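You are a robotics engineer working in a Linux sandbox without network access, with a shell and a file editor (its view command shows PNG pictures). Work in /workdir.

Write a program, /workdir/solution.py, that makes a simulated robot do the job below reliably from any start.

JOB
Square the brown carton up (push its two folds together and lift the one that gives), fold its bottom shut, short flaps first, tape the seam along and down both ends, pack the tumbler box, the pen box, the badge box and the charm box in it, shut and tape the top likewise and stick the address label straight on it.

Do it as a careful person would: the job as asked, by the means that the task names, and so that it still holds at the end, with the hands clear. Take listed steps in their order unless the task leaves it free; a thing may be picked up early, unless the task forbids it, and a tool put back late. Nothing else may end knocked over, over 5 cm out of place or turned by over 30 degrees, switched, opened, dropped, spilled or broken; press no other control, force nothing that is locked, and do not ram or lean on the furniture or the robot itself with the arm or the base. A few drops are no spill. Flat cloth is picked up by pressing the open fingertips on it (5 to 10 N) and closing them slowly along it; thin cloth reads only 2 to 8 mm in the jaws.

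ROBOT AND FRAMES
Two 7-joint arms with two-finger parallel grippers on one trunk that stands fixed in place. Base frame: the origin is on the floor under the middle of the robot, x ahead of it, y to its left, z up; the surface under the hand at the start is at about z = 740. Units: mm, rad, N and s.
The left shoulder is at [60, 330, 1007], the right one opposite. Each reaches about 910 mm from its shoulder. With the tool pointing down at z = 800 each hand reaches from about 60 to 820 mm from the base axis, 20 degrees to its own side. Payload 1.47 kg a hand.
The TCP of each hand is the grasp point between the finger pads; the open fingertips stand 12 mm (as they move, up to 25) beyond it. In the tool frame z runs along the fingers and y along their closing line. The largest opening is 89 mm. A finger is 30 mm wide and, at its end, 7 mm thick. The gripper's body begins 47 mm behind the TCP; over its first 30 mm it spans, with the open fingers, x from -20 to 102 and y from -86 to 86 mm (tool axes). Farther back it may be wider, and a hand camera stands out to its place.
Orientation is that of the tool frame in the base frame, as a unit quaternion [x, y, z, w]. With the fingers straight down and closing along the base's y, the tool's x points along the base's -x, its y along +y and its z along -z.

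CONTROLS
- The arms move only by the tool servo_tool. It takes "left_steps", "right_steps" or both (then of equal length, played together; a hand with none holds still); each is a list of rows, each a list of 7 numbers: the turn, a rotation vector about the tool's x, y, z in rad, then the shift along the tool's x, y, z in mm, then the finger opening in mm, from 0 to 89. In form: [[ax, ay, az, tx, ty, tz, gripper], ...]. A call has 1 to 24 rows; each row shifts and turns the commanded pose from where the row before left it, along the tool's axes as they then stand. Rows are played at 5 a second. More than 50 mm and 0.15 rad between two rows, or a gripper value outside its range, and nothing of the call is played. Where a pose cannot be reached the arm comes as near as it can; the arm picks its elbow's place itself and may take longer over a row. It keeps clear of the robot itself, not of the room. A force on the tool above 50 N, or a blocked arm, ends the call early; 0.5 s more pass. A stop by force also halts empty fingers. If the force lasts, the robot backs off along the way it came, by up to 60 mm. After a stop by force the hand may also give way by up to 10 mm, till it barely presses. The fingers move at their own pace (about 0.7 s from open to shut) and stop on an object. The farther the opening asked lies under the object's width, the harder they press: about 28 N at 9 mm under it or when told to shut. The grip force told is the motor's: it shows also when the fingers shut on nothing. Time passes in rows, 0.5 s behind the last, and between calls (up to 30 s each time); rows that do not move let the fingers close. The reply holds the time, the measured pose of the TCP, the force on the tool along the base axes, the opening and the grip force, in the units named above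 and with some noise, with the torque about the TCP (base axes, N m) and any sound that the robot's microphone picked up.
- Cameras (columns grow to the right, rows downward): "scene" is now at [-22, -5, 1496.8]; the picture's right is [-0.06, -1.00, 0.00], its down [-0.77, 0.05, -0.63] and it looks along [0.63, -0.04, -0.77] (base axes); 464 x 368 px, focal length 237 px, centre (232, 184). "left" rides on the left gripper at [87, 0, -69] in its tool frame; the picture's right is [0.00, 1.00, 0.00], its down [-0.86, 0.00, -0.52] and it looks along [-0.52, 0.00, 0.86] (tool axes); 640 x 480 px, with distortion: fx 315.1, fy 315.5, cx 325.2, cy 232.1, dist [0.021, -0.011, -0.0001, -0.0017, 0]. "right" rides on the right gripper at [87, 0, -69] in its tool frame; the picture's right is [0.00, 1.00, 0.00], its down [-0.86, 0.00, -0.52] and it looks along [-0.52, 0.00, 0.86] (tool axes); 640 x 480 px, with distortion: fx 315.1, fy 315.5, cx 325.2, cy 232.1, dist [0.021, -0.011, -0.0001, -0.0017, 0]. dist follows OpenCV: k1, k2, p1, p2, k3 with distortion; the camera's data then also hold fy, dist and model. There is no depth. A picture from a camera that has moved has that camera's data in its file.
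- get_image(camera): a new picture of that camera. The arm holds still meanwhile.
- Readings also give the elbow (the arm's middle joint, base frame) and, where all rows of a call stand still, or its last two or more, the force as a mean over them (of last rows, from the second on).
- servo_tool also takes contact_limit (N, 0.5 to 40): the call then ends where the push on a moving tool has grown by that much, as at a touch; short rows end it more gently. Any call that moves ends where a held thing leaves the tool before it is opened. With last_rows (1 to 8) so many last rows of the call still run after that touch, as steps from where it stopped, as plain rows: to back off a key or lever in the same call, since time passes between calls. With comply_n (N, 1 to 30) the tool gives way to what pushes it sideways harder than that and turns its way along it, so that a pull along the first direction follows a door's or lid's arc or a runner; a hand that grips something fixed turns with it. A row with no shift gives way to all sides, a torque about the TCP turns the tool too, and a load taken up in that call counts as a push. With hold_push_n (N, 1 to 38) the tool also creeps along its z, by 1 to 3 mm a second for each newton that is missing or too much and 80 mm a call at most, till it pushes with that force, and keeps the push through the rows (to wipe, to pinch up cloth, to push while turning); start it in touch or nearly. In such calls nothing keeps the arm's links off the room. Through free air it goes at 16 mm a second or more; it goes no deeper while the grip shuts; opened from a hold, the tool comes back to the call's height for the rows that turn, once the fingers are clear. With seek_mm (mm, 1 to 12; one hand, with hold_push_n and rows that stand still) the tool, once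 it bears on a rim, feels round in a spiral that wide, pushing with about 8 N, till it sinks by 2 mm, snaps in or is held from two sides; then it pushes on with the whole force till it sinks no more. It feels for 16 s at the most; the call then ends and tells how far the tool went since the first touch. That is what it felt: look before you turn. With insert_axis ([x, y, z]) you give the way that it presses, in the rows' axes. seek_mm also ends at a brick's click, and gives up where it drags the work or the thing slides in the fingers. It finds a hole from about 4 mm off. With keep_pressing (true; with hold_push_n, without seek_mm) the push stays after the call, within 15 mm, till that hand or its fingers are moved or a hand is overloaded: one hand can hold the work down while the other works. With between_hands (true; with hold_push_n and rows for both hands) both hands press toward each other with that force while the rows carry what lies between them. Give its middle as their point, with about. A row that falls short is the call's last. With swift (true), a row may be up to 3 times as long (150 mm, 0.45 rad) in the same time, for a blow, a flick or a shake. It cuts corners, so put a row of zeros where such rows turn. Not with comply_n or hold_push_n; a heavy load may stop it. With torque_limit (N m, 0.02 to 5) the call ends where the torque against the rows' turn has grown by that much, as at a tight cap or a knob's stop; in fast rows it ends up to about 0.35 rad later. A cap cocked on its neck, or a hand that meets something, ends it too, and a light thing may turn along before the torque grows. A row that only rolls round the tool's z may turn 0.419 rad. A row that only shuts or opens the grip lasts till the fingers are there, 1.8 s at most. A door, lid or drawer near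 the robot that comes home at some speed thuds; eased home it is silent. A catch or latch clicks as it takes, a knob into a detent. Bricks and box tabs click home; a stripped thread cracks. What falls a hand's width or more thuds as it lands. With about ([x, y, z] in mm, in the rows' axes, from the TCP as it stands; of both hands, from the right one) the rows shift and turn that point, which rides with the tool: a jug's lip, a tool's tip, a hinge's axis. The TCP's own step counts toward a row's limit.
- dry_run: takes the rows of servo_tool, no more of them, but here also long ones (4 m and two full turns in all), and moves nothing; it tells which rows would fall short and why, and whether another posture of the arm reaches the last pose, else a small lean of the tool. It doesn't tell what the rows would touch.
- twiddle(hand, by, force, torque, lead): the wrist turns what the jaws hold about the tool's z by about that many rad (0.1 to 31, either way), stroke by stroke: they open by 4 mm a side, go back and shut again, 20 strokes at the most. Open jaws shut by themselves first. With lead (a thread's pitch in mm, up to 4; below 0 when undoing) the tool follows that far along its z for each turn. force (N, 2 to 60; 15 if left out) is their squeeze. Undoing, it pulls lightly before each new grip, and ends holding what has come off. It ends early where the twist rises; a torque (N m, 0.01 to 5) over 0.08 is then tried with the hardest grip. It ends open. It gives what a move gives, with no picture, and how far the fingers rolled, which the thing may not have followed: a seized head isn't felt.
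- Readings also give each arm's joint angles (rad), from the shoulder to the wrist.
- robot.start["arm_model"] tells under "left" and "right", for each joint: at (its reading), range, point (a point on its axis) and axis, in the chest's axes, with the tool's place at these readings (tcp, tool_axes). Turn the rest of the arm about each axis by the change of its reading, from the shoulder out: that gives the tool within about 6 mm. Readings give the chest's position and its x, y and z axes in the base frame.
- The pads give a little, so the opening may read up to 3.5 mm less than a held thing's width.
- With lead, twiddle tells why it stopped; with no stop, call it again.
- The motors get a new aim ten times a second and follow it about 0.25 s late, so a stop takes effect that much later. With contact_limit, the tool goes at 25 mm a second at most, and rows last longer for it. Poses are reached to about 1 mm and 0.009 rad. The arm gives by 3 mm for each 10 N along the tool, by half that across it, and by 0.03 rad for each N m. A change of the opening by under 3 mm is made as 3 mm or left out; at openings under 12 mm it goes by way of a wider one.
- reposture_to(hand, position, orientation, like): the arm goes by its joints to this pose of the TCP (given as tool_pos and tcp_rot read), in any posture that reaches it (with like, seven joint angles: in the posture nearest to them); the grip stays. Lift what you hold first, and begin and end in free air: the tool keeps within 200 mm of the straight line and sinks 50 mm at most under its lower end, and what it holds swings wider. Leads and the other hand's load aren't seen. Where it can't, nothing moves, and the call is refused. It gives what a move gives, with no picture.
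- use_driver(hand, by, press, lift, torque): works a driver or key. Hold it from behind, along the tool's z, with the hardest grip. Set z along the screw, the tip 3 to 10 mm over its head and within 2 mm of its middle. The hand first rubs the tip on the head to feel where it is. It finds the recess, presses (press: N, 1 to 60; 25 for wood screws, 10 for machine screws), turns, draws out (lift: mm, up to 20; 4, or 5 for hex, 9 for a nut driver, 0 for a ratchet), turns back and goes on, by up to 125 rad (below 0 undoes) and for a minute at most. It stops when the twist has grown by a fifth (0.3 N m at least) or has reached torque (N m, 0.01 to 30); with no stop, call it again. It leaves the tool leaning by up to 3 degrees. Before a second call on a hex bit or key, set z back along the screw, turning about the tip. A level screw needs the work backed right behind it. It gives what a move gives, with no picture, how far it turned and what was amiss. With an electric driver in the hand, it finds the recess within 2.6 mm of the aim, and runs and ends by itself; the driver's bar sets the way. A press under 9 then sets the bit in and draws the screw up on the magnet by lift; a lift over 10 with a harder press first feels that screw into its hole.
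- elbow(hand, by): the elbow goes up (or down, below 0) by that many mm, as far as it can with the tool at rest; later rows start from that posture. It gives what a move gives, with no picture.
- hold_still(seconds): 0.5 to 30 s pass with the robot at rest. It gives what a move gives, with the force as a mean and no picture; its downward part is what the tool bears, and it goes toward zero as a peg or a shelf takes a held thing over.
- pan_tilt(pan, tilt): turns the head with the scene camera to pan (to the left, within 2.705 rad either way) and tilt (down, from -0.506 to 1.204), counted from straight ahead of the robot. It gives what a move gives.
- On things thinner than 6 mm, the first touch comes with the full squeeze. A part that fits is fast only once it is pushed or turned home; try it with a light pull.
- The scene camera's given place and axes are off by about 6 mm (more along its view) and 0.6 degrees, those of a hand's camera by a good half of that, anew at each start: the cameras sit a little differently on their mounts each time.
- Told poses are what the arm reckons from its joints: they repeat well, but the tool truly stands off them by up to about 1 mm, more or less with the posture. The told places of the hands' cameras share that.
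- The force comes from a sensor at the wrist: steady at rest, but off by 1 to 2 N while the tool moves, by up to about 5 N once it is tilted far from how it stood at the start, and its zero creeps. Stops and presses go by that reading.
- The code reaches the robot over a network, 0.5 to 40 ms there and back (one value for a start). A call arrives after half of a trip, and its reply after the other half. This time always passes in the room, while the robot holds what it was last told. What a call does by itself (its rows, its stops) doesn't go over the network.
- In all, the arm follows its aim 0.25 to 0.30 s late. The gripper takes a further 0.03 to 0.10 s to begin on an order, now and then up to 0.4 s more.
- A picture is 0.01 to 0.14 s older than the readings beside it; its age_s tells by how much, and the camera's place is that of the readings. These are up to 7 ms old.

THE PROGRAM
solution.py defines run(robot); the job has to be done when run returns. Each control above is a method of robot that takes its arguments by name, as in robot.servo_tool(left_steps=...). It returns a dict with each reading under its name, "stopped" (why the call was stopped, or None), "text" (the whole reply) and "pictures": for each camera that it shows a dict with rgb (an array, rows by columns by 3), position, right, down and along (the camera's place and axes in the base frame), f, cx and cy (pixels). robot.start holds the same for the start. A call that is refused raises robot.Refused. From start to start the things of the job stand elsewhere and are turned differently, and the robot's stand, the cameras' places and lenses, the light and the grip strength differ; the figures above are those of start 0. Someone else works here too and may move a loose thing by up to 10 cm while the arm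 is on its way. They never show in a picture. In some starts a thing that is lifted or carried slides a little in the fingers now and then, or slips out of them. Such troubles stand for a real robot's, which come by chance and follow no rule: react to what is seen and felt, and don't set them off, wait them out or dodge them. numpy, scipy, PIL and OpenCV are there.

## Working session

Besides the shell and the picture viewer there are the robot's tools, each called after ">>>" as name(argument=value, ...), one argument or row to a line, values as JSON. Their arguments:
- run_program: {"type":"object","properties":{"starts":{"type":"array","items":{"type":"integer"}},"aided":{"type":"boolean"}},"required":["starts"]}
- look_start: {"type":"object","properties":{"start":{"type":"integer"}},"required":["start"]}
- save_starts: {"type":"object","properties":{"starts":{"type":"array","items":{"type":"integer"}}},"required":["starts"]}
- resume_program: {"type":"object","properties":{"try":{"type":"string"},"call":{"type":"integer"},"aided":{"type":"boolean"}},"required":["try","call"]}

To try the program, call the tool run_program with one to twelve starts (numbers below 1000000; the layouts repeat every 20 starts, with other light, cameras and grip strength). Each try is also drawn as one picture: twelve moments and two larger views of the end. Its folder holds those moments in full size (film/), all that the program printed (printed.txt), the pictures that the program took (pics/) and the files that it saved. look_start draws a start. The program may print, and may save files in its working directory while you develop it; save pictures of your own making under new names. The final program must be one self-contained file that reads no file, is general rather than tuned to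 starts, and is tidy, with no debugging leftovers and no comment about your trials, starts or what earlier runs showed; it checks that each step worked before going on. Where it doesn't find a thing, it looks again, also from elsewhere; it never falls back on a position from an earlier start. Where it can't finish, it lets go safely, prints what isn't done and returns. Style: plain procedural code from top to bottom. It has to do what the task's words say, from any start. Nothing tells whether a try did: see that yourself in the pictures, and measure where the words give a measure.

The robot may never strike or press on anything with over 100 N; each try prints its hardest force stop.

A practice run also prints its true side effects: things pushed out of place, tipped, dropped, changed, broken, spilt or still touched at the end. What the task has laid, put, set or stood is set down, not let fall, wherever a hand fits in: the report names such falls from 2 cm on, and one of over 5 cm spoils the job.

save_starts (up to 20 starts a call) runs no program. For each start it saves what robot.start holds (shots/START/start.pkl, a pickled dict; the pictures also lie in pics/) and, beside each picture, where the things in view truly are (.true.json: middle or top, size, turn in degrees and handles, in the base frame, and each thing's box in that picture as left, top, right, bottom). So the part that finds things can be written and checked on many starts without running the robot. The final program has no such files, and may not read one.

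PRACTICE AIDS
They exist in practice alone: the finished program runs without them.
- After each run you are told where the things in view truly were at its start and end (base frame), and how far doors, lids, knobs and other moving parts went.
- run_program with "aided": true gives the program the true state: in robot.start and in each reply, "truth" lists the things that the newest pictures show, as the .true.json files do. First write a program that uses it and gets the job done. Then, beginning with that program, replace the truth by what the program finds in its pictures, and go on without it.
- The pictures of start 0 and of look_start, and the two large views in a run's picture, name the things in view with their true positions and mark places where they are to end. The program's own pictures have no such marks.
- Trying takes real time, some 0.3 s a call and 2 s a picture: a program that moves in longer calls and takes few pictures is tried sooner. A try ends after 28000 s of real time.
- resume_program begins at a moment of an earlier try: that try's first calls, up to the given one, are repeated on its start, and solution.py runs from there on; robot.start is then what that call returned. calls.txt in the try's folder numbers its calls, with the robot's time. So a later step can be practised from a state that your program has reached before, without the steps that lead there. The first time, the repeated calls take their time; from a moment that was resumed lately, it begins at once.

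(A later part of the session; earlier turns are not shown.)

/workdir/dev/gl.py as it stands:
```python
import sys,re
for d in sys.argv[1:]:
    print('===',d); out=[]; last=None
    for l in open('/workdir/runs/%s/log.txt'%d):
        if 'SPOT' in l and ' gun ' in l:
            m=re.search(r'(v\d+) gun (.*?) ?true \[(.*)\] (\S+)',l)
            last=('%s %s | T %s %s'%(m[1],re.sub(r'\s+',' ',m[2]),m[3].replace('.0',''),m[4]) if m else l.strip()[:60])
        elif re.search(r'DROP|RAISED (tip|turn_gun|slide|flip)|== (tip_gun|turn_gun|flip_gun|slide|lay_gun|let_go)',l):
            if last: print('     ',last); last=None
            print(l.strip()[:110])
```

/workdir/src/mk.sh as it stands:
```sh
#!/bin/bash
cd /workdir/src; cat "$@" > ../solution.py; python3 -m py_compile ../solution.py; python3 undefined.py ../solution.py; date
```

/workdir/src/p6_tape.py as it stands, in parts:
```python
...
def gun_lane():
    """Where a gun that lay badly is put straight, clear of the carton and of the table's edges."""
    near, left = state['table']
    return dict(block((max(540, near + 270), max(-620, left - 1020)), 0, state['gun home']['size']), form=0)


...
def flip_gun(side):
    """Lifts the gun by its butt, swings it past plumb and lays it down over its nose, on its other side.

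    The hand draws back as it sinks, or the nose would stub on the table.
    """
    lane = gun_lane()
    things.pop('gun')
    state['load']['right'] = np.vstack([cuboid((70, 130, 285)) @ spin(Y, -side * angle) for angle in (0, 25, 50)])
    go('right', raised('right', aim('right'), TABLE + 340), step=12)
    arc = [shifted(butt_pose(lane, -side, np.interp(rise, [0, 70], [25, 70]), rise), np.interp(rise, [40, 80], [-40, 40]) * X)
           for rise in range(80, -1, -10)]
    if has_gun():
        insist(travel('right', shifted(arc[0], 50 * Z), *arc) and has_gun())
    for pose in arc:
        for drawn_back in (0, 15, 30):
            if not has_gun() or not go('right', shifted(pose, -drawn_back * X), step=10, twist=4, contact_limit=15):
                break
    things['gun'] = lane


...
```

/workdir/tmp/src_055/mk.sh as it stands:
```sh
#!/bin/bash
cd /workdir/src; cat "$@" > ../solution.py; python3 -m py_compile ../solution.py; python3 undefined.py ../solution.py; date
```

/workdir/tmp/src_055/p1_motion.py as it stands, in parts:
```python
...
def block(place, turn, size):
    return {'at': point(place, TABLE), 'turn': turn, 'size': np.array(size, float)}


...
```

```bash
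cd /workdir; python3 dev/gl.py 057_start{100,101,104,105,114,110} | grep -E "===|T |slide|tip" | cut -c1-100; awk '/== flip_gun/{n++} n==1' runs/057_start101/log.txt | head -16 | cut -c1-120;  tail -32 runs/057_start105/log.txt | cut -c1-190 | head -16
```

```text
=== 057_start100
      v03 [ 478.4 -593.7] 10.7 form 0 clear | T 474, -591, 769 10.0
      v05 [ 502.9 -648.8] 1.0 form 1 clear | T 496, -653, 767 1.0
      v07 [ 486.5 -634.6] 2.2 form 1 clear | T 480, -638, 767 1.0
      v10 [ 494.2 -623.8] 1.0 form 0 clear | T 490, -620, 769 0.0
      v12 [ 485.6 -595.5] 11.0 form 0 clear | T 481, -593, 769 10.0
=== 057_start101
      v03 [ 614.2 -548.9] 12.8 form 0 clear | T 609, -546, 769 12.0
      v05 [ 572. -650.5] 0.9 form 1 clear | T 568, -653, 767 1.0
      v07 [ 587. -624.2] 0.8 form 0 clear | T 582, -620, 769 0.0
      v10 [ 567.8 -651.7] 1.4 form 1 clear | T 565, -654, 767 1.0
      v13 [ 545.1 -625.2] 0.8 form 0 clear | T 541, -621, 769 0.0
      v15 [ 619.9 -550.8] 13.5 form 0 clear | T 614, -548, 769 13.0
=== 057_start104
      v03 [ 574.2 -646.3] 10.7 form 0 clear | T 574, -641, 769 10.0
      v06 [ 566.1 -648.5] 1.1 form 1 clear | T 567, -650, 767 0.0
      v08 [ 567. -628.4] 0.2 form 0 clear | T 567, -622, 769 0.0
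      v12 [ 565.2 -653.9] 1.0 form 1 clear | T 567, -656, 767 0.0
      v14 [ 567. -626.6] 1.1 form 0 clear | T 567, -621, 769 0.0
      v16 [ 578.1 -650.8] 11.8 form 0 clear | T 577, -645, 769 11.0
=== 057_start105
      v03 [ 478.3 -443.3] 35.1 form 0 clear | T 476, -442, 769 35.0
      v05 [ 488.5 -561.3] 360.8 form 1 clear | T 489, -564, 767 0.0
      v07 [ 541.4 -527.6] 0.4 form 1 clear | T 543, -531, 767 0.0
      v10 [ 541.6 -523. ] 0.6 form 1 clear | T 543, -527, 768 0.0
      v12 [ 542.6 -529.1] 360.8 form 1 clear | T 544, -532, 767 0.0
      v14 [ 541.9 -528.6] 0.7 form 1 clear | T 543, -532, 767 0.0
      v16 [ 540.3 -528.4] 0.2 form 1 clear | T 542, -532, 767 -1.0
      v18 [ 542.2 -522.9] 0.4 form 1 clear | T 544, -528, 767 -1.0
      v20 [ 541.4 -522.8] 0.4 form 1 clear | T 543, -527, 767 -1.0
      v22 [ 542.9 -528.4] 0.0 form 1 clear | T 544, -531, 767 -1.0
      v24 [ 543.6 -527.9] 0.4 form 1 clear | T 545, -531, 767 0.0
=== 057_start114
      v03 [ 628. -595.2] 10.3 form 0 clear | T 624, -591, 769 10.0
      v05 [ 624.9 -650.8] 360.2 form 1 clear | T 619, -654, 767 0.0
      v07 [ 637.6 -623.2] 0.8 form 0 clear | T 633, -619, 769 0.0
      v10 [ 619.1 -650.9] 1.3 form 1 clear | T 615, -654, 767 0.0
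      v12 [ 623.8 -623.3] 361.0 form 0 clear | T 618, -620, 769 0.0
      v14 [ 635. -598.2] 11.2 form 0 clear | T 630, -595, 769 11.0
=== 057_start110
      v03 [ 587.4 -526.7] 21.2 form 0 clear | T 582, -530, 769 20.0
      v05 [ 528.1 -597.3] 0.5 form 1 clear | T 524, -605, 767 0.0
      v07 [ 526.7 -569.3] 1.7 form 0 clear | T 522, -571, 769 1.0
      v10 [ 530.9 -595.9] 1.1 form 1 clear | T 527, -604, 767 0.0
      v12 [ 524.4 -569.4] 361.5 form 0 clear | T 517, -571, 769 1.0
      v14 [ 593.7 -522.1] 22.1 form 0 clear | T 588, -526, 769 21.0
26 == flip_gun -1
32 flip_gun<force_flip r [ 492 -594 1079] F[ 0.4  0.5 -4.9] w22.0 g28  
40 travel<flip_gun r [ 785 -635 1073] F[ 0.4  0.8 -4.4] w22.0 g28  
42 flip_gun<force_flip r [ 785 -636 1023] F[ 0.6  0.8 -4.2] w22.0 g28  
46 flip_gun<force_flip r [ 716 -636 1013] F[ 0.6  0.8 -4.4] w22.0 g29  
49 flip_gun<force_flip r [ 652 -636  999] F[0.2 0.5 1. ] w22.0 g28  
52 flip_gun<force_flip r [ 590 -636  974] F[ 0.9  0.9 -0.1] w22.0 g29  
55 flip_gun<force_flip r [ 534 -636  942] F[0.7 0.9 0.3] w22.0 g28  
58 flip_gun<force_flip r [ 504 -636  906] F[ 0.8  0.8 -0.2] w22.0 g28  
60 flip_gun<force_flip r [ 481 -636  864] F[ 0.   0.5 -0.1] w22.0 g28  
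63 flip_gun<force_flip r [ 466 -636  818] F[0.  0.3 0.3] w22.0 g28  
65 flip_gun<force_flip r [ 462 -636  791] F[-1.7  0.7  1. ] w22.0 g28  STOP stopped in row 5 (right hand): the force on 
67 flip_gun<force_flip r [ 459 -637  791] F[-1.4  0.6  0.5] w22.0 g28  STOP stopped in row 3 (right hand): the force on 
68 flip_gun<force_flip r [ 450 -637  791] F[-0.2  0.3  0.1] w22.0 g28  STOP stopped in row 3 (right hand): the force on 
69 set_jaws<release r [ 451 -637  791] F[ 0.2  0.3 -0.1] w55.5  
72 back_off<force_flip r [ 400 -636  888] F[ 0.3  0.4 -0.1] w55.5  
259 set_jaws<turn_gun_round r [ 425 -500  772] F[ 0.3 -1.7 -0.1] w22.1  
261 turn_gun_round<take_gun r [ 427 -514  772] F[ 0.3  0.4 -0.3] w22.1  
262 set_jaws<release r [ 427 -513  772] F[ 0.1 -0.5 -0.2] w55.8  
264 back_off<turn_gun_round r [ 399 -514  878] F[ 0.5 -0.5 -0.1] w55.8  
269 travel<look r [ 492 -514 1030] F[ 0.  -0.5 -0.6] w88.7  
269 SPOT v22 gun [ 542.9 -528.4] 0.0 form 1 clear true [544.0, -531.0, 767.0] -1.0
269 == turn_gun_round
277 travel<turn_gun_round r [ 402 -511  877] F[ 0.4 -0.4 -0.2] w55.8  
279 turn_gun_round<take_gun r [ 417 -507  814] F[ 0.2 -0.4  0.2] w55.8  
281 turn_gun_round<take_gun r [ 428 -507  771] F[ 0.2 -0.4  0. ] w55.8  
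282 set_jaws<turn_gun_round r [ 428 -508  771] F[-0.1 -1.5 -0.1] w22.1  
284 turn_gun_round<take_gun r [ 428 -514  770] F[0.8 0.6 0.4] w22.1  
285 set_jaws<release r [ 428 -514  770] F[ 0.2 -0.6 -0.2] w55.8  
287 back_off<turn_gun_round r [ 399 -514  876] F[ 0.  -0.3 -0.1] w55.8  
292 travel<look r [ 492 -514 1029] F[ 0.1 -0.4  0. ] w88.7  
292 SPOT v24 gun [ 543.6 -527.9] 0.4 form 1 clear true [545.0, -531.0, 767.0] 0.0
```

```bash
cd /workdir; awk '/== flip_gun/{n++} n==2' runs/057_start100/log.txt | head -16 | cut -c1-150; grep -E "DROP|== " runs/057_start100/log.txt | head -20 | tr '\n' ';'; awk '/DROP/{n++} n==2' runs/057_start100/log.txt | head -14 | cut -c1-150
```

```text
90 == flip_gun -1
92 flip_gun<force_flip r [ 372 -637  856] F[1.1 0.6 0. ] w0.0 g23  STOP stopped in row 8 (right hand): the held thing left the tool; the commanded pos
93 set_jaws<release r [ 372 -637  855] F[1.  0.7 0. ] w56.1  
96 back_off<force_flip r [ 300 -638  939] F[0.7 0.4 0.2] w56.1  
100 travel<look r [ 496 -593 1032] F[0.6 0.5 0.4] w88.9  
100 SPOT v07 gun [ 486.5 -634.6] 2.2 form 1 clear true [480.0, -638.0, 767.0] 1.0
100 DROP
108 travel<force_flip r [ 304 -625  858] F[0.8 0.8 0.1] w56.1  
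110 force_flip<run r [ 326 -624  808] F[ 0.9  0.9 -0.1] w56.1  
112 force_flip<run r [ 355 -622  773] F[ 0.9  0.7 -0.2] w56.1  
113 set_jaws<force_flip r [ 354 -622  773] F[0.8 0.1 0.1] w22.0  
15 DROP;27 == flip_gun -1;77 DROP;90 == flip_gun -1;100 DROP;113 == flip_gun -1;160 == keep_gun_at_home;162 == take_gun;181 == lay_gun_down;185 == lower right;200 == let_go;77 DROP
84 change_posture<change_posture r [ 320 -637  856] F[1.2 0.7 0. ] w55.7  
84 POSTURE right [ 0.1 -0.2 -0.6  2.2 -0.2  0.7  0.1] [-0.4 -0.2 -0.7  2.7  1.1  0.6  1.1] 
86 force_flip<run r [ 343 -638  807] F[0.9 0.6 0.1] w55.7  
88 force_flip<run r [ 372 -637  772] F[0.9 0.5 0. ] w55.7  
90 set_jaws<force_flip r [ 372 -637  772] F[0.7 0.7 0.1] w22.0  
90 == flip_gun -1
92 flip_gun<force_flip r [ 372 -637  856] F[1.1 0.6 0. ] w0.0 g23  STOP stopped in row 8 (right hand): the held thing left the tool; the commanded pos
93 set_jaws<release r [ 372 -637  855] F[1.  0.7 0. ] w56.1  
96 back_off<force_flip r [ 300 -638  939] F[0.7 0.4 0.2] w56.1  
100 travel<look r [ 496 -593 1032] F[0.6 0.5 0.4] w88.9  
100 SPOT v07 gun [ 486.5 -634.6] 2.2 form 1 clear true [480.0, -638.0, 767.0] 1.0
```

```bash
cd /workdir; python3 - <<'E'
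p='src/p6_tape.py'; s=open(p).read()
s=s.replace("block((max(540, near + 270), max(-620, left - 1020))","block((max(560, near + 270), max(-620, left - 1060))")
s=s.replace("""        for drawn_back in (0, 15, 30):
""","""        for drawn_back in (0,) if pose is arc[-1] else (0, 15, 30):
""")
open(p,'w').write(s)
E
cp -r src tmp/src_058; cd src; ./mk.sh p[1-8]_*.py d0_debug.py
```

```text
undefined Spy line 1982
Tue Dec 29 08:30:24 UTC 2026
```

>>> run_program(
  starts=[120,121,122,123,124,125,126,127,128,129,130,131],
  aided=true,
)

```text
start 120: the program ran to its end; ended at 1136 s after 590 calls; force stops 0; side effects: none; picture: runs/058_start120/film.png
truly, at the start (base frame, mm): brown carton middle [440.0, -160.0, 742.0], turned -90.0 degrees; tumbler box middle [538.0, 242.0, 768.0], turned -148.0 degrees; brown carton inside top [395.0, -160.0, 828.0], turned -90.0 degrees; pen box middle [388.0, 87.0, 752.0], turned -77.0 degrees; badge box middle [618.0, -77.0, 755.0], turned 21.0 degrees; charm box middle [511.0, 8.0, 752.0], turned 122.0 degrees; address label middle [650.0, 75.0, 830.0], turned -90.0 degrees; brown carton left wall middle [440.0, -125.0, 749.0], turned to 2.0 degrees (shut 90.0, open 0.0); brown carton front bottom flap middle [346.0, -160.0, 742.0], turned to 0.0 degrees (shut 90.0, open 0.0); brown carton left bottom flap middle [350.0, -125.0, 749.0], turned to 0.0 degrees (shut 90.0, open 0.0); brown carton back wall middle [440.0, -330.0, 752.0], turned to 178.0 degrees (shut 90.0, open 0.0); brown carton back bottom flap middle [346.0, -330.0, 752.0], turned to 0.0 degrees (shut 90.0, open 0.0); brown carton front top flap middle [534.0, -160.0, 742.0], turned to 0.0 degrees (shut 90.0, open 0.0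); brown carton left top flap middle [530.0, -125.0, 749.0], turned to 0.0 degrees (shut 90.0, open 0.0); brown carton back top flap middle [534.0, -330.0, 752.0], turned to 0.0 degrees (shut 90.0, open 0.0); label block middle [650.0, 75.0, 785.0], turned -90.0 degrees
truly, at the end (base frame, mm): brown carton middle [578.0, -190.0, 792.0], turned -61.0 degrees; address label middle [535.0, -204.0, 845.0], turned -151.0 degrees; blue tape gun middle [485.0, -591.0, 769.0], turned 10.0 degrees; brown carton back wall middle [426.0, -275.0, 792.0], turned to 90.4 degrees (shut 90.0, open 0.0); brown carton back top flap middle [464.0, -254.0, 843.0], turned to 90.1 degrees (shut 90.0, open 0.0)
truly, parts that move: brown carton left wall turns from 90 (shut) to 0 (open) degrees: 2 at the start, 2 to 131.1 on the way, 89.6 at the end; brown carton front bottom flap turns from 90 (shut) to 0 (open) degrees: 0 at the start, 0 to 90.3 on the way, 90 at the end; brown carton left bottom flap turns from 90 (shut) to 0 (open) degrees: 0 at the start, 0 to 105.5 on the way, 89.7 at the end; brown carton back wall turns from 90 (shut) to 0 (open) degrees: 178 at the start, 48.9 to 178 on the way, 90.4 at the end; brown carton back bottom flap turns from 90 (shut) to 0 (open) degrees: 0 at the start, 0 to 90.3 on the way, 90 at the end; brown carton front top flap turns from 90 (shut) to 0 (open) degrees: 0 at the start, 0 to 90.3 on the way, 90.2 at the end; brown carton left top flap turns from 90 (shut) to 0 (open) degrees: 0 at the start, 0 to 106.6 on the way, 89.9 at the end; brown carton back top flap turns from 90 (shut) to 0 (open) degrees: 0 at the start, -0.1 to 90.3 on the way, 90.1 at the end
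The carton is packed, taped and labelled.

start 121: the program ran to its end; ended at 871 s after 365 calls; force stops 0; side effects: none; picture: runs/058_start121/film.png
truly, at the start (base frame, mm): brown carton middle [527.0, -199.0, 742.0], turned -64.0 degrees; tumbler box middle [748.0, 216.0, 768.0], turned 11.0 degrees; brown carton inside top [487.0, -218.0, 828.0], turned -64.0 degrees; pen box middle [584.0, 7.0, 752.0], turned -172.0 degrees; badge box middle [719.0, -64.0, 755.0], turned 0.0 degrees; charm box middle [506.0, 130.0, 752.0], turned 2.0 degrees; address label middle [731.0, 95.0, 830.0], turned -93.0 degrees; brown carton left bottom flap middle [431.0, -206.0, 749.0], turned to 0.0 degrees (shut 90.0, open 0.0); brown carton front bottom flap middle [442.0, -240.0, 742.0], turned to 0.0 degrees (shut 90.0, open 0.0); brown carton left wall middle [512.0, -167.0, 749.0], turned to 2.0 degrees (shut 90.0, open 0.0); brown carton back bottom flap middle [516.0, -393.0, 752.0], turned to 0.0 degrees (shut 90.0, open 0.0); brown carton left top flap middle [593.0, -129.0, 749.0], turned to 0.0 degrees (shut 90.0, open 0.0); brown carton front top flap middle [612.0, -159.0, 742.0], turned to 0.0 degrees (shut 90.0, open 0.0); brown carton back wall middle [600.0, -352.0, 752.0], turned to 178.0 degrees (shut 90.0, open 0.0); label block middle [731.0, 95.0, 785.0], turned -93.0 degrees; brown carton back top flap middle [685.0, -312.0, 752.0], turned to 0.0 degrees (shut 90.0, open 0.0)
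truly, at the end (base frame, mm): brown carton middle [482.0, -272.0, 876.0], turned -45.0 degrees; tumbler box middle [748.0, 216.0, 768.0], turned 11.0 degrees; brown carton inside top [542.0, -210.0, 921.0], turned -45.0 degrees; pen box middle [406.0, 120.0, 752.0], turned -90.0 degrees; badge box middle [585.0, 61.0, 755.0], turned -30.0 degrees; charm box middle [506.0, 130.0, 752.0], turned 2.0 degrees; address label middle [731.0, 95.0, 830.0], turned -93.0 degrees; brown carton front bottom flap middle [512.0, -241.0, 927.0], turned to 90.2 degrees (shut 90.0, open 0.0); blue tape gun middle [614.0, -549.0, 769.0], turned 13.0 degrees; brown carton front top flap middle [482.0, -271.0, 783.0], turned to 0.7 degrees (shut 90.0, open 0.0)
truly, parts that move: brown carton left bottom flap turns from 90 (shut) to 0 (open) degrees: 0 at the start, 0 to 103.2 on the way, 90 at the end; brown carton front bottom flap turns from 90 (shut) to 0 (open) degrees: 0 at the start, 0 to 90.3 on the way, 90.2 at the end; brown carton left wall turns from 90 (shut) to 0 (open) degrees: 2 at the start, 2 to 131 on the way, 89.6 at the end; brown carton back bottom flap turns from 90 (shut) to 0 (open) degrees: 0 at the start, 0 to 90.3 on the way, 90.2 at the end; brown carton left top flap turns from 90 (shut) to 0 (open) degrees: 0 at the start, 0 to 0.4 on the way, 0.3 at the end; brown carton front top flap turns from 90 (shut) to 0 (open) degrees: 0 at the start, -0.1 to 1.4 on the way, 0.7 at the end; brown carton back wall turns from 90 (shut) to 0 (open) degrees: 178 at the start, 49 to 178 on the way, 90.4 at the end; brown carton back top flap turns from 90 (shut) to 0 (open) degrees: 0 at the start, -2.3 to 2 on the way, -1.4 at the end
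A stroke of tape was broken off: the gun or the carton has shifted.
A step is tried again: a move was stopped: the right arm fell short.
A step is tried again: a move was stopped: the right arm fell short.
Stopped: a move was stopped: the right arm fell short. Not done: turning the carton over, packing the boxes, folding the top, taping the top, sticking the label on.

start 122: the program ran to its end; ended at 1160 s after 605 calls; force stops 0; side effects: none; picture: runs/058_start122/film.png
truly, at the start (base frame, mm): brown carton middle [377.0, -146.0, 742.0], turned -80.0 degrees; tumbler box middle [634.0, 247.0, 768.0], turned 172.0 degrees; brown carton inside top [334.0, -154.0, 828.0], turned -80.0 degrees; pen box middle [684.0, 108.0, 752.0], turned 92.0 degrees; badge box middle [381.0, 69.0, 755.0], turned -114.0 degrees; charm box middle [569.0, -4.0, 752.0], turned -94.0 degrees; address label middle [569.0, 124.0, 830.0], turned -101.0 degrees; brown carton left wall middle [371.0, -112.0, 749.0], turned to 2.0 degrees (shut 90.0, open 0.0); brown carton left bottom flap middle [283.0, -127.0, 749.0], turned to 0.0 degrees (shut 90.0, open 0.0); brown carton left top flap middle [460.0, -96.0, 749.0], turned to 0.0 degrees (shut 90.0, open 0.0); brown carton front bottom flap middle [285.0, -162.0, 742.0], turned to 0.0 degrees (shut 90.0, open 0.0); brown carton front top flap middle [470.0, -130.0, 742.0], turned to 0.0 degrees (shut 90.0, open 0.0); label block middle [569.0, 124.0, 785.0], turned -101.0 degrees; brown carton back wall middle [407.0, -313.0, 752.0], turned to 178.0 degrees (shut 90.0, open 0.0); brown carton back bottom flap middle [314.0, -330.0, 752.0], turned to 0.0 degrees (shut 90.0, open 0.0); brown carton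 back top flap middle [499.0, -297.0, 752.0], turned to 0.0 degrees (shut 90.0, open 0.0)
truly, at the end (base frame, mm): brown carton middle [546.0, -155.0, 792.0], turned -59.0 degrees; address label middle [502.0, -173.0, 845.0], turned -148.0 degrees; blue tape gun middle [540.0, -526.0, 769.0], turned -6.0 degrees; brown carton back wall middle [398.0, -246.0, 792.0], turned to 90.3 degrees (shut 90.0, open 0.0); brown carton back top flap middle [435.0, -223.0, 843.0], turned to 90.2 degrees (shut 90.0, open 0.0)
truly, parts that move: brown carton left wall turns from 90 (shut) to 0 (open) degrees: 2 at the start, 2 to 131 on the way, 89.7 at the end; brown carton left bottom flap turns from 90 (shut) to 0 (open) degrees: 0 at the start, 0 to 106.1 on the way, 89.7 at the end; brown carton left top flap turns from 90 (shut) to 0 (open) degrees: 0 at the start, 0 to 104.9 on the way, 89.9 at the end; brown carton front bottom flap turns from 90 (shut) to 0 (open) degrees: 0 at the start, 0 to 90.3 on the way, 90 at the end; brown carton front top flap turns from 90 (shut) to 0 (open) degrees: 0 at the start, 0 to 90.3 on the way, 90.2 at the end; brown carton back wall turns from 90 (shut) to 0 (open) degrees: 178 at the start, 49 to 178 on the way, 90.3 at the end; brown carton back bottom flap turns from 90 (shut) to 0 (open) degrees: 0 at the start, 0 to 90.3 on the way, 90 at the end; brown carton back top flap turns from 90 (shut) to 0 (open) degrees: 0 at the start, 0 to 90.3 on the way, 90.2 at the end
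A stroke of tape was broken off: no tape comes off the roll.
The carton is packed, taped and labelled.

start 123: the program ran to its end; ended at 1058 s after 452 calls; force stops 0; side effects: none; picture: runs/058_start123/film.png
truly, at the start (base frame, mm): brown carton middle [521.0, -339.0, 742.0], turned -9.0 degrees; tumbler box middle [607.0, 192.0, 768.0], turned 175.0 degrees; brown carton inside top [514.0, -383.0, 828.0], turned -9.0 degrees; pen box middle [525.0, -37.0, 752.0], turned -20.0 degrees; badge box middle [538.0, 88.0, 755.0], turned 104.0 degrees; charm box middle [678.0, -153.0, 752.0], turned -145.0 degrees; address label middle [705.0, 17.0, 830.0], turned -108.0 degrees; brown carton left wall middle [486.0, -334.0, 749.0], turned to 2.0 degrees (shut 90.0, open 0.0); brown carton left bottom flap middle [472.0, -423.0, 749.0], turned to 0.0 degrees (shut 90.0, open 0.0); brown carton front bottom flap middle [506.0, -432.0, 742.0], turned to 0.0 degrees (shut 90.0, open 0.0); brown carton left top flap middle [500.0, -245.0, 749.0], turned to 0.0 degrees (shut 90.0, open 0.0); label block middle [705.0, 17.0, 785.0], turned -108.0 degrees; brown carton front top flap middle [536.0, -247.0, 742.0], turned to 0.0 degrees (shut 90.0, open 0.0); brown carton back wall middle [689.0, -366.0, 752.0], turned to 178.0 degrees (shut 90.0, open 0.0); brown carton back bottom flap middle [674.0, -459.0, 752.0], turned to 0.0 degrees (shut 90.0, open 0.0)
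truly, at the end (base frame, mm): brown carton middle [483.0, -300.0, 876.0], turned -43.0 degrees; tumbler box middle [607.0, 192.0, 768.0], turned 175.0 degrees; brown carton inside top [541.0, -236.0, 921.0], turned -43.0 degrees; pen box middle [439.0, 89.0, 752.0], turned -120.0 degrees; badge box middle [538.0, 88.0, 755.0], turned 104.0 degrees; charm box middle [678.0, -153.0, 752.0], turned -145.0 degrees; address label middle [705.0, 17.0, 830.0], turned -108.0 degrees; brown carton front bottom flap middle [512.0, -268.0, 927.0], turned to 90.2 degrees (shut 90.0, open 0.0); brown carton front top flap middle [483.0, -300.0, 783.0], turned to 0.5 degrees (shut 90.0, open 0.0); brown carton left bottom flap middle [484.0, -183.0, 923.0], turned to 90.0 degrees (shut 90.0, open 0.0)
truly, parts that move: brown carton left wall turns from 90 (shut) to 0 (open) degrees: 2 at the start, 2 to 131.5 on the way, 89.7 at the end; brown carton left bottom flap turns from 90 (shut) to 0 (open) degrees: 0 at the start, 0 to 108.6 on the way, 90 at the end; brown carton front bottom flap turns from 90 (shut) to 0 (open) degrees: 0 at the start, 0 to 90.3 on the way, 90.2 at the end; brown carton left top flap turns from 90 (shut) to 0 (open) degrees: 0 at the start, 0 to 0.4 on the way, 0.3 at the end; brown carton front top flap turns from 90 (shut) to 0 (open) degrees: 0 at the start, -0.2 to 1.2 on the way, 0.5 at the end; brown carton back wall turns from 90 (shut) to 0 (open) degrees: 178 at the start, 48.5 to 178 on the way, 90.3 at the end; brown carton back bottom flap turns from 90 (shut) to 0 (open) degrees: 0 at the start, 0 to 90.3 on the way, 90.2 at the end; brown carton back top flap turns from 90 (shut) to 0 (open) degrees: 0 at the start, -2.7 to 2.2 on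 the way, -1.5 at the end
A stroke of tape was broken off: no tape comes off the roll.
A stroke of tape was broken off: a move was stopped: stopped in row 7 (right hand): the held thing left the tool; the commanded pose is now the measured one.
A stroke of tape was broken off: the gun or the carton has shifted.
A step is tried again: a move was stopped: the right arm fell short.
A step is tried again: a move was stopped: the right arm fell short.
Stopped: a move was stopped: the right arm fell short. Not done: turning the carton over, packing the boxes, folding the top, taping the top, sticking the label on.

start 124: the program ran to its end; ended at 697 s after 280 calls; force stops 0; side effects: none; picture: runs/058_start124/film.png
truly, at the start (base frame, mm): brown carton middle [556.0, -238.0, 742.0], turned -100.0 degrees; tumbler box middle [509.0, 186.0, 768.0], turned 118.0 degrees; brown carton inside top [512.0, -230.0, 828.0], turned -100.0 degrees; pen box middle [490.0, -43.0, 752.0], turned -174.0 degrees; badge box middle [646.0, 131.0, 755.0], turned -60.0 degrees; charm box middle [632.0, 43.0, 752.0], turned -25.0 degrees; address label middle [750.0, 25.0, 830.0], turned -90.0 degrees; brown carton left bottom flap middle [474.0, -188.0, 749.0], turned to 0.0 degrees (shut 90.0, open 0.0); brown carton front bottom flap middle [463.0, -221.0, 742.0], turned to 0.0 degrees (shut 90.0, open 0.0); brown carton back bottom flap middle [433.0, -389.0, 752.0], turned to 0.0 degrees (shut 90.0, open 0.0); brown carton left wall middle [562.0, -204.0, 749.0], turned to 2.0 degrees (shut 90.0, open 0.0); brown carton back wall middle [525.0, -405.0, 752.0], turned to 178.0 degrees (shut 90.0, open 0.0); brown carton left top flap middle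 [651.0, -220.0, 749.0], turned to 0.0 degrees (shut 90.0, open 0.0); brown carton front top flap middle [648.0, -255.0, 742.0], turned to 0.0 degrees (shut 90.0, open 0.0); brown carton back top flap middle [618.0, -422.0, 752.0], turned to 0.0 degrees (shut 90.0, open 0.0)
truly, at the end (base frame, mm): brown carton middle [471.0, -292.0, 876.0], turned -48.0 degrees; tumbler box middle [509.0, 186.0, 768.0], turned 118.0 degrees; brown carton inside top [536.0, -235.0, 921.0], turned -48.0 degrees; pen box middle [490.0, -43.0, 752.0], turned -174.0 degrees; badge box middle [646.0, 131.0, 755.0], turned -60.0 degrees; charm box middle [632.0, 43.0, 752.0], turned -25.0 degrees; address label middle [750.0, 25.0, 830.0], turned -90.0 degrees; brown carton front bottom flap middle [503.0, -263.0, 927.0], turned to 90.2 degrees (shut 90.0, open 0.0); blue tape gun middle [579.0, -644.0, 769.0], turned 10.0 degrees; brown carton front top flap middle [471.0, -292.0, 783.0], turned to 0.6 degrees (shut 90.0, open 0.0); brown carton left bottom flap middle [484.0, -176.0, 923.0], turned to 90.0 degrees (shut 90.0, open 0.0)
truly, parts that move: brown carton left bottom flap turns from 90 (shut) to 0 (open) degrees: 0 at the start, 0 to 105 on the way, 90 at the end; brown carton front bottom flap turns from 90 (shut) to 0 (open) degrees: 0 at the start, 0 to 90.3 on the way, 90.2 at the end; brown carton back bottom flap turns from 90 (shut) to 0 (open) degrees: 0 at the start, 0 to 90.3 on the way, 90.2 at the end; brown carton left wall turns from 90 (shut) to 0 (open) degrees: 2 at the start, 2 to 131.1 on the way, 89.7 at the end; brown carton back wall turns from 90 (shut) to 0 (open) degrees: 178 at the start, 48.9 to 178 on the way, 90.3 at the end; brown carton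 left top flap turns from 90 (shut) to 0 (open) degrees: 0 at the start, 0 to 0 on the way, -0 at the end; brown carton front top flap turns from 90 (shut) to 0 (open) degrees: 0 at the start, 0 to 1 on the way, 0.6 at the end; brown carton back top flap turns from 90 (shut) to 0 (open) degrees: 0 at the start, -0.7 to 1.8 on the way, -0.5 at the end
A stroke of tape was broken off: the gun or the carton has shifted.
A step is tried again: a move was stopped: the right arm fell short.
A step is tried again: a move was stopped: the right arm fell short.
Stopped: a move was stopped: the right arm fell short. Not done: turning the carton over, packing the boxes, folding the top, taping the top, sticking the label on.

start 125: the program ran to its end; ended at 744 s after 317 calls; force stops 0; side effects: none; picture: runs/058_start125/film.png
truly, at the start (base frame, mm): brown carton middle [455.0, -76.0, 742.0], turned -118.0 degrees; tumbler box middle [501.0, 340.0, 768.0], turned -20.0 degrees; brown carton inside top [416.0, -55.0, 828.0], turned -118.0 degrees; pen box middle [405.0, 222.0, 752.0], turned 21.0 degrees; badge box middle [619.0, 63.0, 755.0], turned 91.0 degrees; charm box middle [675.0, 208.0, 752.0], turned -177.0 degrees; address label middle [571.0, 189.0, 830.0], turned -78.0 degrees; brown carton left bottom flap middle [392.0, -3.0, 749.0], turned to 0.0 degrees (shut 90.0, open 0.0); brown carton front bottom flap middle [372.0, -32.0, 742.0], turned to 0.0 degrees (shut 90.0, open 0.0); brown carton left wall middle [471.0, -46.0, 749.0], turned to 2.0 degrees (shut 90.0, open 0.0); label block middle [571.0, 189.0, 785.0], turned -78.0 degrees; brown carton back bottom flap middle [291.0, -181.0, 752.0], turned to 0.0 degrees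 (shut 90.0, open 0.0); brown carton back wall middle [374.0, -226.0, 752.0], turned to 178.0 degrees (shut 90.0, open 0.0); brown carton left top flap middle [551.0, -88.0, 749.0], turned to 0.0 degrees (shut 90.0, open 0.0); brown carton front top flap middle [537.0, -121.0, 742.0], turned to 0.0 degrees (shut 90.0, open 0.0); brown carton back top flap middle [457.0, -271.0, 752.0], turned to 0.0 degrees (shut 90.0, open 0.0)
truly, at the end (base frame, mm): brown carton middle [459.0, -246.0, 876.0], turned -46.0 degrees; tumbler box middle [501.0, 340.0, 768.0], turned -20.0 degrees; brown carton inside top [521.0, -186.0, 921.0], turned -46.0 degrees; pen box middle [405.0, 222.0, 752.0], turned 21.0 degrees; badge box middle [619.0, 63.0, 755.0], turned 91.0 degrees; address label middle [571.0, 189.0, 830.0], turned -78.0 degrees; blue tape gun middle [482.0, -442.0, 769.0], turned 34.0 degrees; brown carton front bottom flap middle [490.0, -216.0, 927.0], turned to 90.2 degrees (shut 90.0, open 0.0); brown carton front top flap middle [459.0, -246.0, 783.0], turned to 0.8 degrees (shut 90.0, open 0.0); label block middle [571.0, 189.0, 785.0], turned -78.0 degrees
truly, parts that move: brown carton left bottom flap turns from 90 (shut) to 0 (open) degrees: 0 at the start, 0 to 108.1 on the way, 90 at the end; brown carton front bottom flap turns from 90 (shut) to 0 (open) degrees: 0 at the start, 0 to 90.3 on the way, 90.2 at the end; brown carton left wall turns from 90 (shut) to 0 (open) degrees: 2 at the start, 2 to 131.1 on the way, 89.9 at the end; brown carton back bottom flap turns from 90 (shut) to 0 (open) degrees: 0 at the start, 0 to 90.3 on the way, 90.2 at the end; brown carton back wall turns from 90 (shut) to 0 (open) degrees: 178 at the start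, 48.9 to 178 on the way, 90.1 at the end; brown carton left top flap turns from 90 (shut) to 0 (open) degrees: 0 at the start, 0 to 0 on the way, -0 at the end; brown carton front top flap turns from 90 (shut) to 0 (open) degrees: 0 at the start, 0 to 1.3 on the way, 0.8 at the end; brown carton back top flap turns from 90 (shut) to 0 (open) degrees: 0 at the start, -1.3 to 2.9 on the way, -1 at the end
A step is tried again: a move was stopped: the right arm fell short.
A step is tried again: a move was stopped: the right arm fell short.
Stopped: a move was stopped: the right arm fell short. Not done: turning the carton over, packing the boxes, folding the top, taping the top, sticking the label on.

start 126: the program ran to its end; ended at 750 s after 316 calls; force stops 0; side effects: none; picture: runs/058_start126/film.png
truly, at the start (base frame, mm): brown carton middle [601.0, -47.0, 742.0], turned -101.0 degrees; tumbler box middle [744.0, 351.0, 768.0], turned 173.0 degrees; brown carton inside top [558.0, -39.0, 828.0], turned -101.0 degrees; pen box middle [644.0, 120.0, 752.0], turned -2.0 degrees; badge box middle [557.0, 225.0, 755.0], turned 156.0 degrees; charm box middle [797.0, 14.0, 752.0], turned -64.0 degrees; address label middle [731.0, 224.0, 830.0], turned -92.0 degrees; brown carton back bottom flap middle [477.0, -196.0, 752.0], turned to 0.0 degrees (shut 90.0, open 0.0); brown carton back wall middle [570.0, -214.0, 752.0], turned to 178.0 degrees (shut 90.0, open 0.0); brown carton front bottom flap middle [509.0, -29.0, 742.0], turned to 0.0 degrees (shut 90.0, open 0.0); brown carton left bottom flap middle [520.0, 4.0, 749.0], turned to 0.0 degrees (shut 90.0, open 0.0); brown carton left wall middle [608.0, -12.0,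 749.0], turned to 2.0 degrees (shut 90.0, open 0.0); brown carton back top flap middle [662.0, -231.0, 752.0], turned to 0.0 degrees (shut 90.0, open 0.0); brown carton front top flap middle [694.0, -65.0, 742.0], turned to 0.0 degrees (shut 90.0, open 0.0); brown carton left top flap middle [696.0, -29.0, 749.0], turned to 0.0 degrees (shut 90.0, open 0.0); label block middle [731.0, 224.0, 785.0], turned -92.0 degrees
truly, at the end (base frame, mm): brown carton middle [503.0, -246.0, 876.0], turned -46.0 degrees; tumbler box middle [744.0, 351.0, 768.0], turned 173.0 degrees; brown carton inside top [566.0, -187.0, 921.0], turned -46.0 degrees; pen box middle [575.0, 150.0, 752.0], turned -3.0 degrees; badge box middle [557.0, 225.0, 755.0], turned 156.0 degrees; charm box middle [456.0, 240.0, 752.0], turned -180.0 degrees; address label middle [731.0, 224.0, 830.0], turned -92.0 degrees; blue tape gun middle [606.0, -502.0, 769.0], turned -12.0 degrees; brown carton front bottom flap middle [535.0, -217.0, 927.0], turned to 90.2 degrees (shut 90.0, open 0.0); brown carton front top flap middle [504.0, -246.0, 783.0], turned to 0.5 degrees (shut 90.0, open 0.0)
truly, parts that move: brown carton back bottom flap turns from 90 (shut) to 0 (open) degrees: 0 at the start, 0 to 90.3 on the way, 90.2 at the end; brown carton back wall turns from 90 (shut) to 0 (open) degrees: 178 at the start, 49.1 to 178 on the way, 90.3 at the end; brown carton front bottom flap turns from 90 (shut) to 0 (open) degrees: 0 at the start, 0 to 90.3 on the way, 90.2 at the end; brown carton left bottom flap turns from 90 (shut) to 0 (open) degrees: 0 at the start, 0 to 106 on the way, 90 at the end; brown carton left wall turns from 90 (shut) to 0 (open) degrees: 2 at the start, 2 to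 130.9 on the way, 89.7 at the end; brown carton back top flap turns from 90 (shut) to 0 (open) degrees: 0 at the start, -1.1 to 2 on the way, -1 at the end; brown carton front top flap turns from 90 (shut) to 0 (open) degrees: 0 at the start, -0.1 to 1 on the way, 0.5 at the end; brown carton left top flap turns from 90 (shut) to 0 (open) degrees: 0 at the start, 0 to 0 on the way, -0 at the end
A step is tried again: a move was stopped: the right arm fell short.
A step is tried again: a move was stopped: the right arm fell short.
Stopped: a move was stopped: the right arm fell short. Not done: turning the carton over, packing the boxes, folding the top, taping the top, sticking the label on.

start 127: the program ran to its end; ended at 716 s after 285 calls; force stops 0; side effects: none; picture: runs/058_start127/film.png
truly, at the start (base frame, mm): brown carton middle [540.0, -160.0, 742.0], turned -90.0 degrees; tumbler box middle [571.0, 279.0, 768.0], turned -54.0 degrees; brown carton inside top [495.0, -160.0, 828.0], turned -90.0 degrees; pen box middle [565.0, 22.0, 752.0], turned -1.0 degrees; badge box middle [488.0, 102.0, 755.0], turned -109.0 degrees; charm box middle [739.0, -48.0, 752.0], turned -139.0 degrees; address label middle [750.0, 75.0, 830.0], turned -90.0 degrees; brown carton front bottom flap middle [446.0, -160.0, 742.0], turned to 0.0 degrees (shut 90.0, open 0.0); brown carton back bottom flap middle [446.0, -330.0, 752.0], turned to 0.0 degrees (shut 90.0, open 0.0); brown carton left bottom flap middle [450.0, -125.0, 749.0], turned to 0.0 degrees (shut 90.0, open 0.0); brown carton back wall middle [540.0, -330.0, 752.0], turned to 178.0 degrees (shut 90.0, open 0.0); brown carton left wall middle [540.0, -125.0, 749.0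], turned to 2.0 degrees (shut 90.0, open 0.0); brown carton left top flap middle [630.0, -125.0, 749.0], turned to 0.0 degrees (shut 90.0, open 0.0); brown carton front top flap middle [634.0, -160.0, 742.0], turned to 0.0 degrees (shut 90.0, open 0.0); brown carton back top flap middle [634.0, -330.0, 752.0], turned to 0.0 degrees (shut 90.0, open 0.0); label block middle [750.0, 75.0, 785.0], turned -90.0 degrees
truly, at the end (base frame, mm): brown carton middle [477.0, -290.0, 876.0], turned -46.0 degrees; tumbler box middle [571.0, 279.0, 768.0], turned -54.0 degrees; brown carton inside top [539.0, -230.0, 921.0], turned -46.0 degrees; pen box middle [512.0, 33.0, 752.0], turned -1.0 degrees; badge box middle [488.0, 102.0, 755.0], turned -109.0 degrees; charm box middle [739.0, -48.0, 752.0], turned -139.0 degrees; address label middle [750.0, 75.0, 830.0], turned -90.0 degrees; blue tape gun middle [580.0, -590.0, 769.0], turned 11.0 degrees; brown carton front bottom flap middle [508.0, -260.0, 927.0], turned to 90.2 degrees (shut 90.0, open 0.0); brown carton front top flap middle [477.0, -289.0, 783.0], turned to 0.8 degrees (shut 90.0, open 0.0); brown carton left bottom flap middle [485.0, -173.0, 923.0], turned to 90.0 degrees (shut 90.0, open 0.0)
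truly, parts that move: brown carton front bottom flap turns from 90 (shut) to 0 (open) degrees: 0 at the start, 0 to 90.3 on the way, 90.2 at the end; brown carton back bottom flap turns from 90 (shut) to 0 (open) degrees: 0 at the start, 0 to 90.3 on the way, 90.2 at the end; brown carton left bottom flap turns from 90 (shut) to 0 (open) degrees: 0 at the start, 0 to 103.8 on the way, 90 at the end; brown carton back wall turns from 90 (shut) to 0 (open) degrees: 178 at the start, 49.4 to 178 on the way, 90.2 at the end; brown carton left wall turns from 90 (shut) to 0 (open) degrees: 2 at the start, 2 to 130.6 on the way, 89.8 at the end; brown carton left top flap turns from 90 (shut) to 0 (open) degrees: 0 at the start, 0 to 0 on the way, -0 at the end; brown carton front top flap turns from 90 (shut) to 0 (open) degrees: 0 at the start, -0.2 to 1.1 on the way, 0.8 at the end; brown carton back top flap turns from 90 (shut) to 0 (open) degrees: 0 at the start, -1.5 to 2 on the way, -1.2 at the end
A stroke of tape was broken off: the gun or the carton has shifted.
A step is tried again: a move was stopped: the right arm fell short.
A step is tried again: a move was stopped: the right arm fell short.
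Stopped: a move was stopped: the right arm fell short. Not done: turning the carton over, packing the boxes, folding the top, taping the top, sticking the label on.

start 128: the program ran to its end; ended at 750 s after 372 calls; force stops 0; side effects: none; picture: runs/058_start128/film.png
truly, at the start (base frame, mm): brown carton middle [490.0, -60.0, 742.0], turned -90.0 degrees; tumbler box middle [546.0, 298.0, 768.0], turned -22.0 degrees; brown carton inside top [445.0, -60.0, 828.0], turned -90.0 degrees; pen box middle [431.0, 122.0, 752.0], turned -11.0 degrees; badge box middle [584.0, 157.0, 755.0], turned -105.0 degrees; charm box middle [384.0, 250.0, 752.0], turned 167.0 degrees; address label middle [700.0, 175.0, 830.0], turned -90.0 degrees; brown carton left bottom flap middle [400.0, -25.0, 749.0], turned to 0.0 degrees (shut 90.0, open 0.0); brown carton front bottom flap middle [396.0, -60.0, 742.0], turned to 0.0 degrees (shut 90.0, open 0.0); brown carton left wall middle [490.0, -25.0, 749.0], turned to 2.0 degrees (shut 90.0, open 0.0); brown carton back bottom flap middle [396.0, -230.0, 752.0], turned to 0.0 degrees (shut 90.0, open 0.0); brown carton back wall middle [490.0, -230.0, 752.0], turned to 178.0 degrees (shut 90.0, open 0.0); brown carton left top flap middle [580.0, -25.0, 749.0], turned to 0.0 degrees (shut 90.0, open 0.0); brown carton front top flap middle [584.0, -60.0, 742.0], turned to 0.0 degrees (shut 90.0, open 0.0); brown carton back top flap middle [584.0, -230.0, 752.0], turned to 0.0 degrees (shut 90.0, open 0.0); label block middle [700.0, 175.0, 785.0], turned -90.0 degrees
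truly, at the end (base frame, mm): brown carton middle [433.0, -239.0, 876.0], turned -65.0 degrees; tumbler box middle [546.0, 298.0, 768.0], turned -22.0 degrees; pen box middle [401.0, 150.0, 752.0], turned 0.0 degrees; badge box middle [584.0, 157.0, 755.0], turned -105.0 degrees; charm box middle [384.0, 250.0, 752.0], turned 167.0 degrees; address label middle [700.0, 175.0, 830.0], turned -90.0 degrees; brown carton front bottom flap middle [464.0, -224.0, 954.0], turned to 52.0 degrees (shut 90.0, open 0.0); brown carton right bottom flap middle [546.0, -273.0, 925.0], turned to 87.4 degrees (shut 90.0, open 0.0); brown carton front top flap middle [434.0, -239.0, 783.0], turned to 1.3 degrees (shut 90.0, open 0.0)
truly, parts that move: brown carton left bottom flap turns from 90 (shut) to 0 (open) degrees: 0 at the start, 0 to 104.4 on the way, 87.7 at the end; brown carton front bottom flap turns from 90 (shut) to 0 (open) degrees: 0 at the start, 0 to 90.3 on the way, 52 at the end; brown carton left wall turns from 90 (shut) to 0 (open) degrees: 2 at the start, 2 to 131.4 on the way, 89.7 at the end; brown carton back bottom flap turns from 90 (shut) to 0 (open) degrees: 0 at the start, 0 to 90.3 on the way, 51.9 at the end; brown carton back wall turns from 90 (shut) to 0 (open) degrees: 178 at the start, 48.6 to 178 on the way, 90.1 at the end; brown carton left top flap turns from 90 (shut) to 0 (open) degrees: 0 at the start, 0 to 0 on the way, -0 at the end; brown carton front top flap turns from 90 (shut) to 0 (open) degrees: 0 at the start, 0 to 1.4 on the way, 1.3 at the end; brown carton back top flap turns from 90 (shut) to 0 (open) degrees: 0 at the start, 0 to 1.9 on the way, 1 at the end
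A stroke of tape was broken off: the gun or the carton has shifted.
A stroke of tape was broken off: no tape comes off the roll.
A stroke of tape was broken off: a move was stopped: stopped in row 8 (right hand): the held thing left the tool; the commanded pose is now the measured one.
The tape gun is not back in its place: the gun cannot be reached or has no free place.
Stopped: the gun cannot be reached or has no free place. Not done: taping the bottom, turning the carton over, packing the boxes, folding the top, taping the top, sticking the label on.

start 129: the program ran to its end; ended at 96 s after 43 calls; force stops 0; side effects: none; picture: runs/058_start129/film.png
truly, at the start (base frame, mm): brown carton middle [486.0, -248.0, 742.0], turned -76.0 degrees; tumbler box middle [494.0, 191.0, 768.0], turned -116.0 degrees; brown carton inside top [443.0, -260.0, 828.0], turned -76.0 degrees; pen box middle [476.0, -6.0, 752.0], turned -110.0 degrees; badge box middle [366.0, 119.0, 755.0], turned 61.0 degrees; charm box middle [777.0, 31.0, 752.0], turned -15.0 degrees; address label middle [643.0, 30.0, 830.0], turned -97.0 degrees; label block middle [643.0, 30.0, 785.0], turned -97.0 degrees; brown carton left bottom flap middle [390.0, -237.0, 749.0], turned to 0.0 degrees (shut 90.0, open 0.0); brown carton front bottom flap middle [395.0, -272.0, 742.0], turned to 0.0 degrees (shut 90.0, open 0.0); brown carton left wall middle [477.0, -214.0, 749.0], turned to 2.0 degrees (shut 90.0, open 0.0); brown carton back bottom flap middle [437.0, -436.0, 752.0], turned to 0.0 degrees (shut 90.0, open 0.0); brown carton back wall middle [528.0, -413.0, 752.0], turned to 178.0 degrees (shut 90.0, open 0.0); brown carton left top flap middle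 [564.0, -192.0, 749.0], turned to 0.0 degrees (shut 90.0, open 0.0); brown carton front top flap middle [577.0, -225.0, 742.0], turned to 0.0 degrees (shut 90.0, open 0.0); brown carton back top flap middle [619.0, -390.0, 752.0], turned to 0.0 degrees (shut 90.0, open 0.0)
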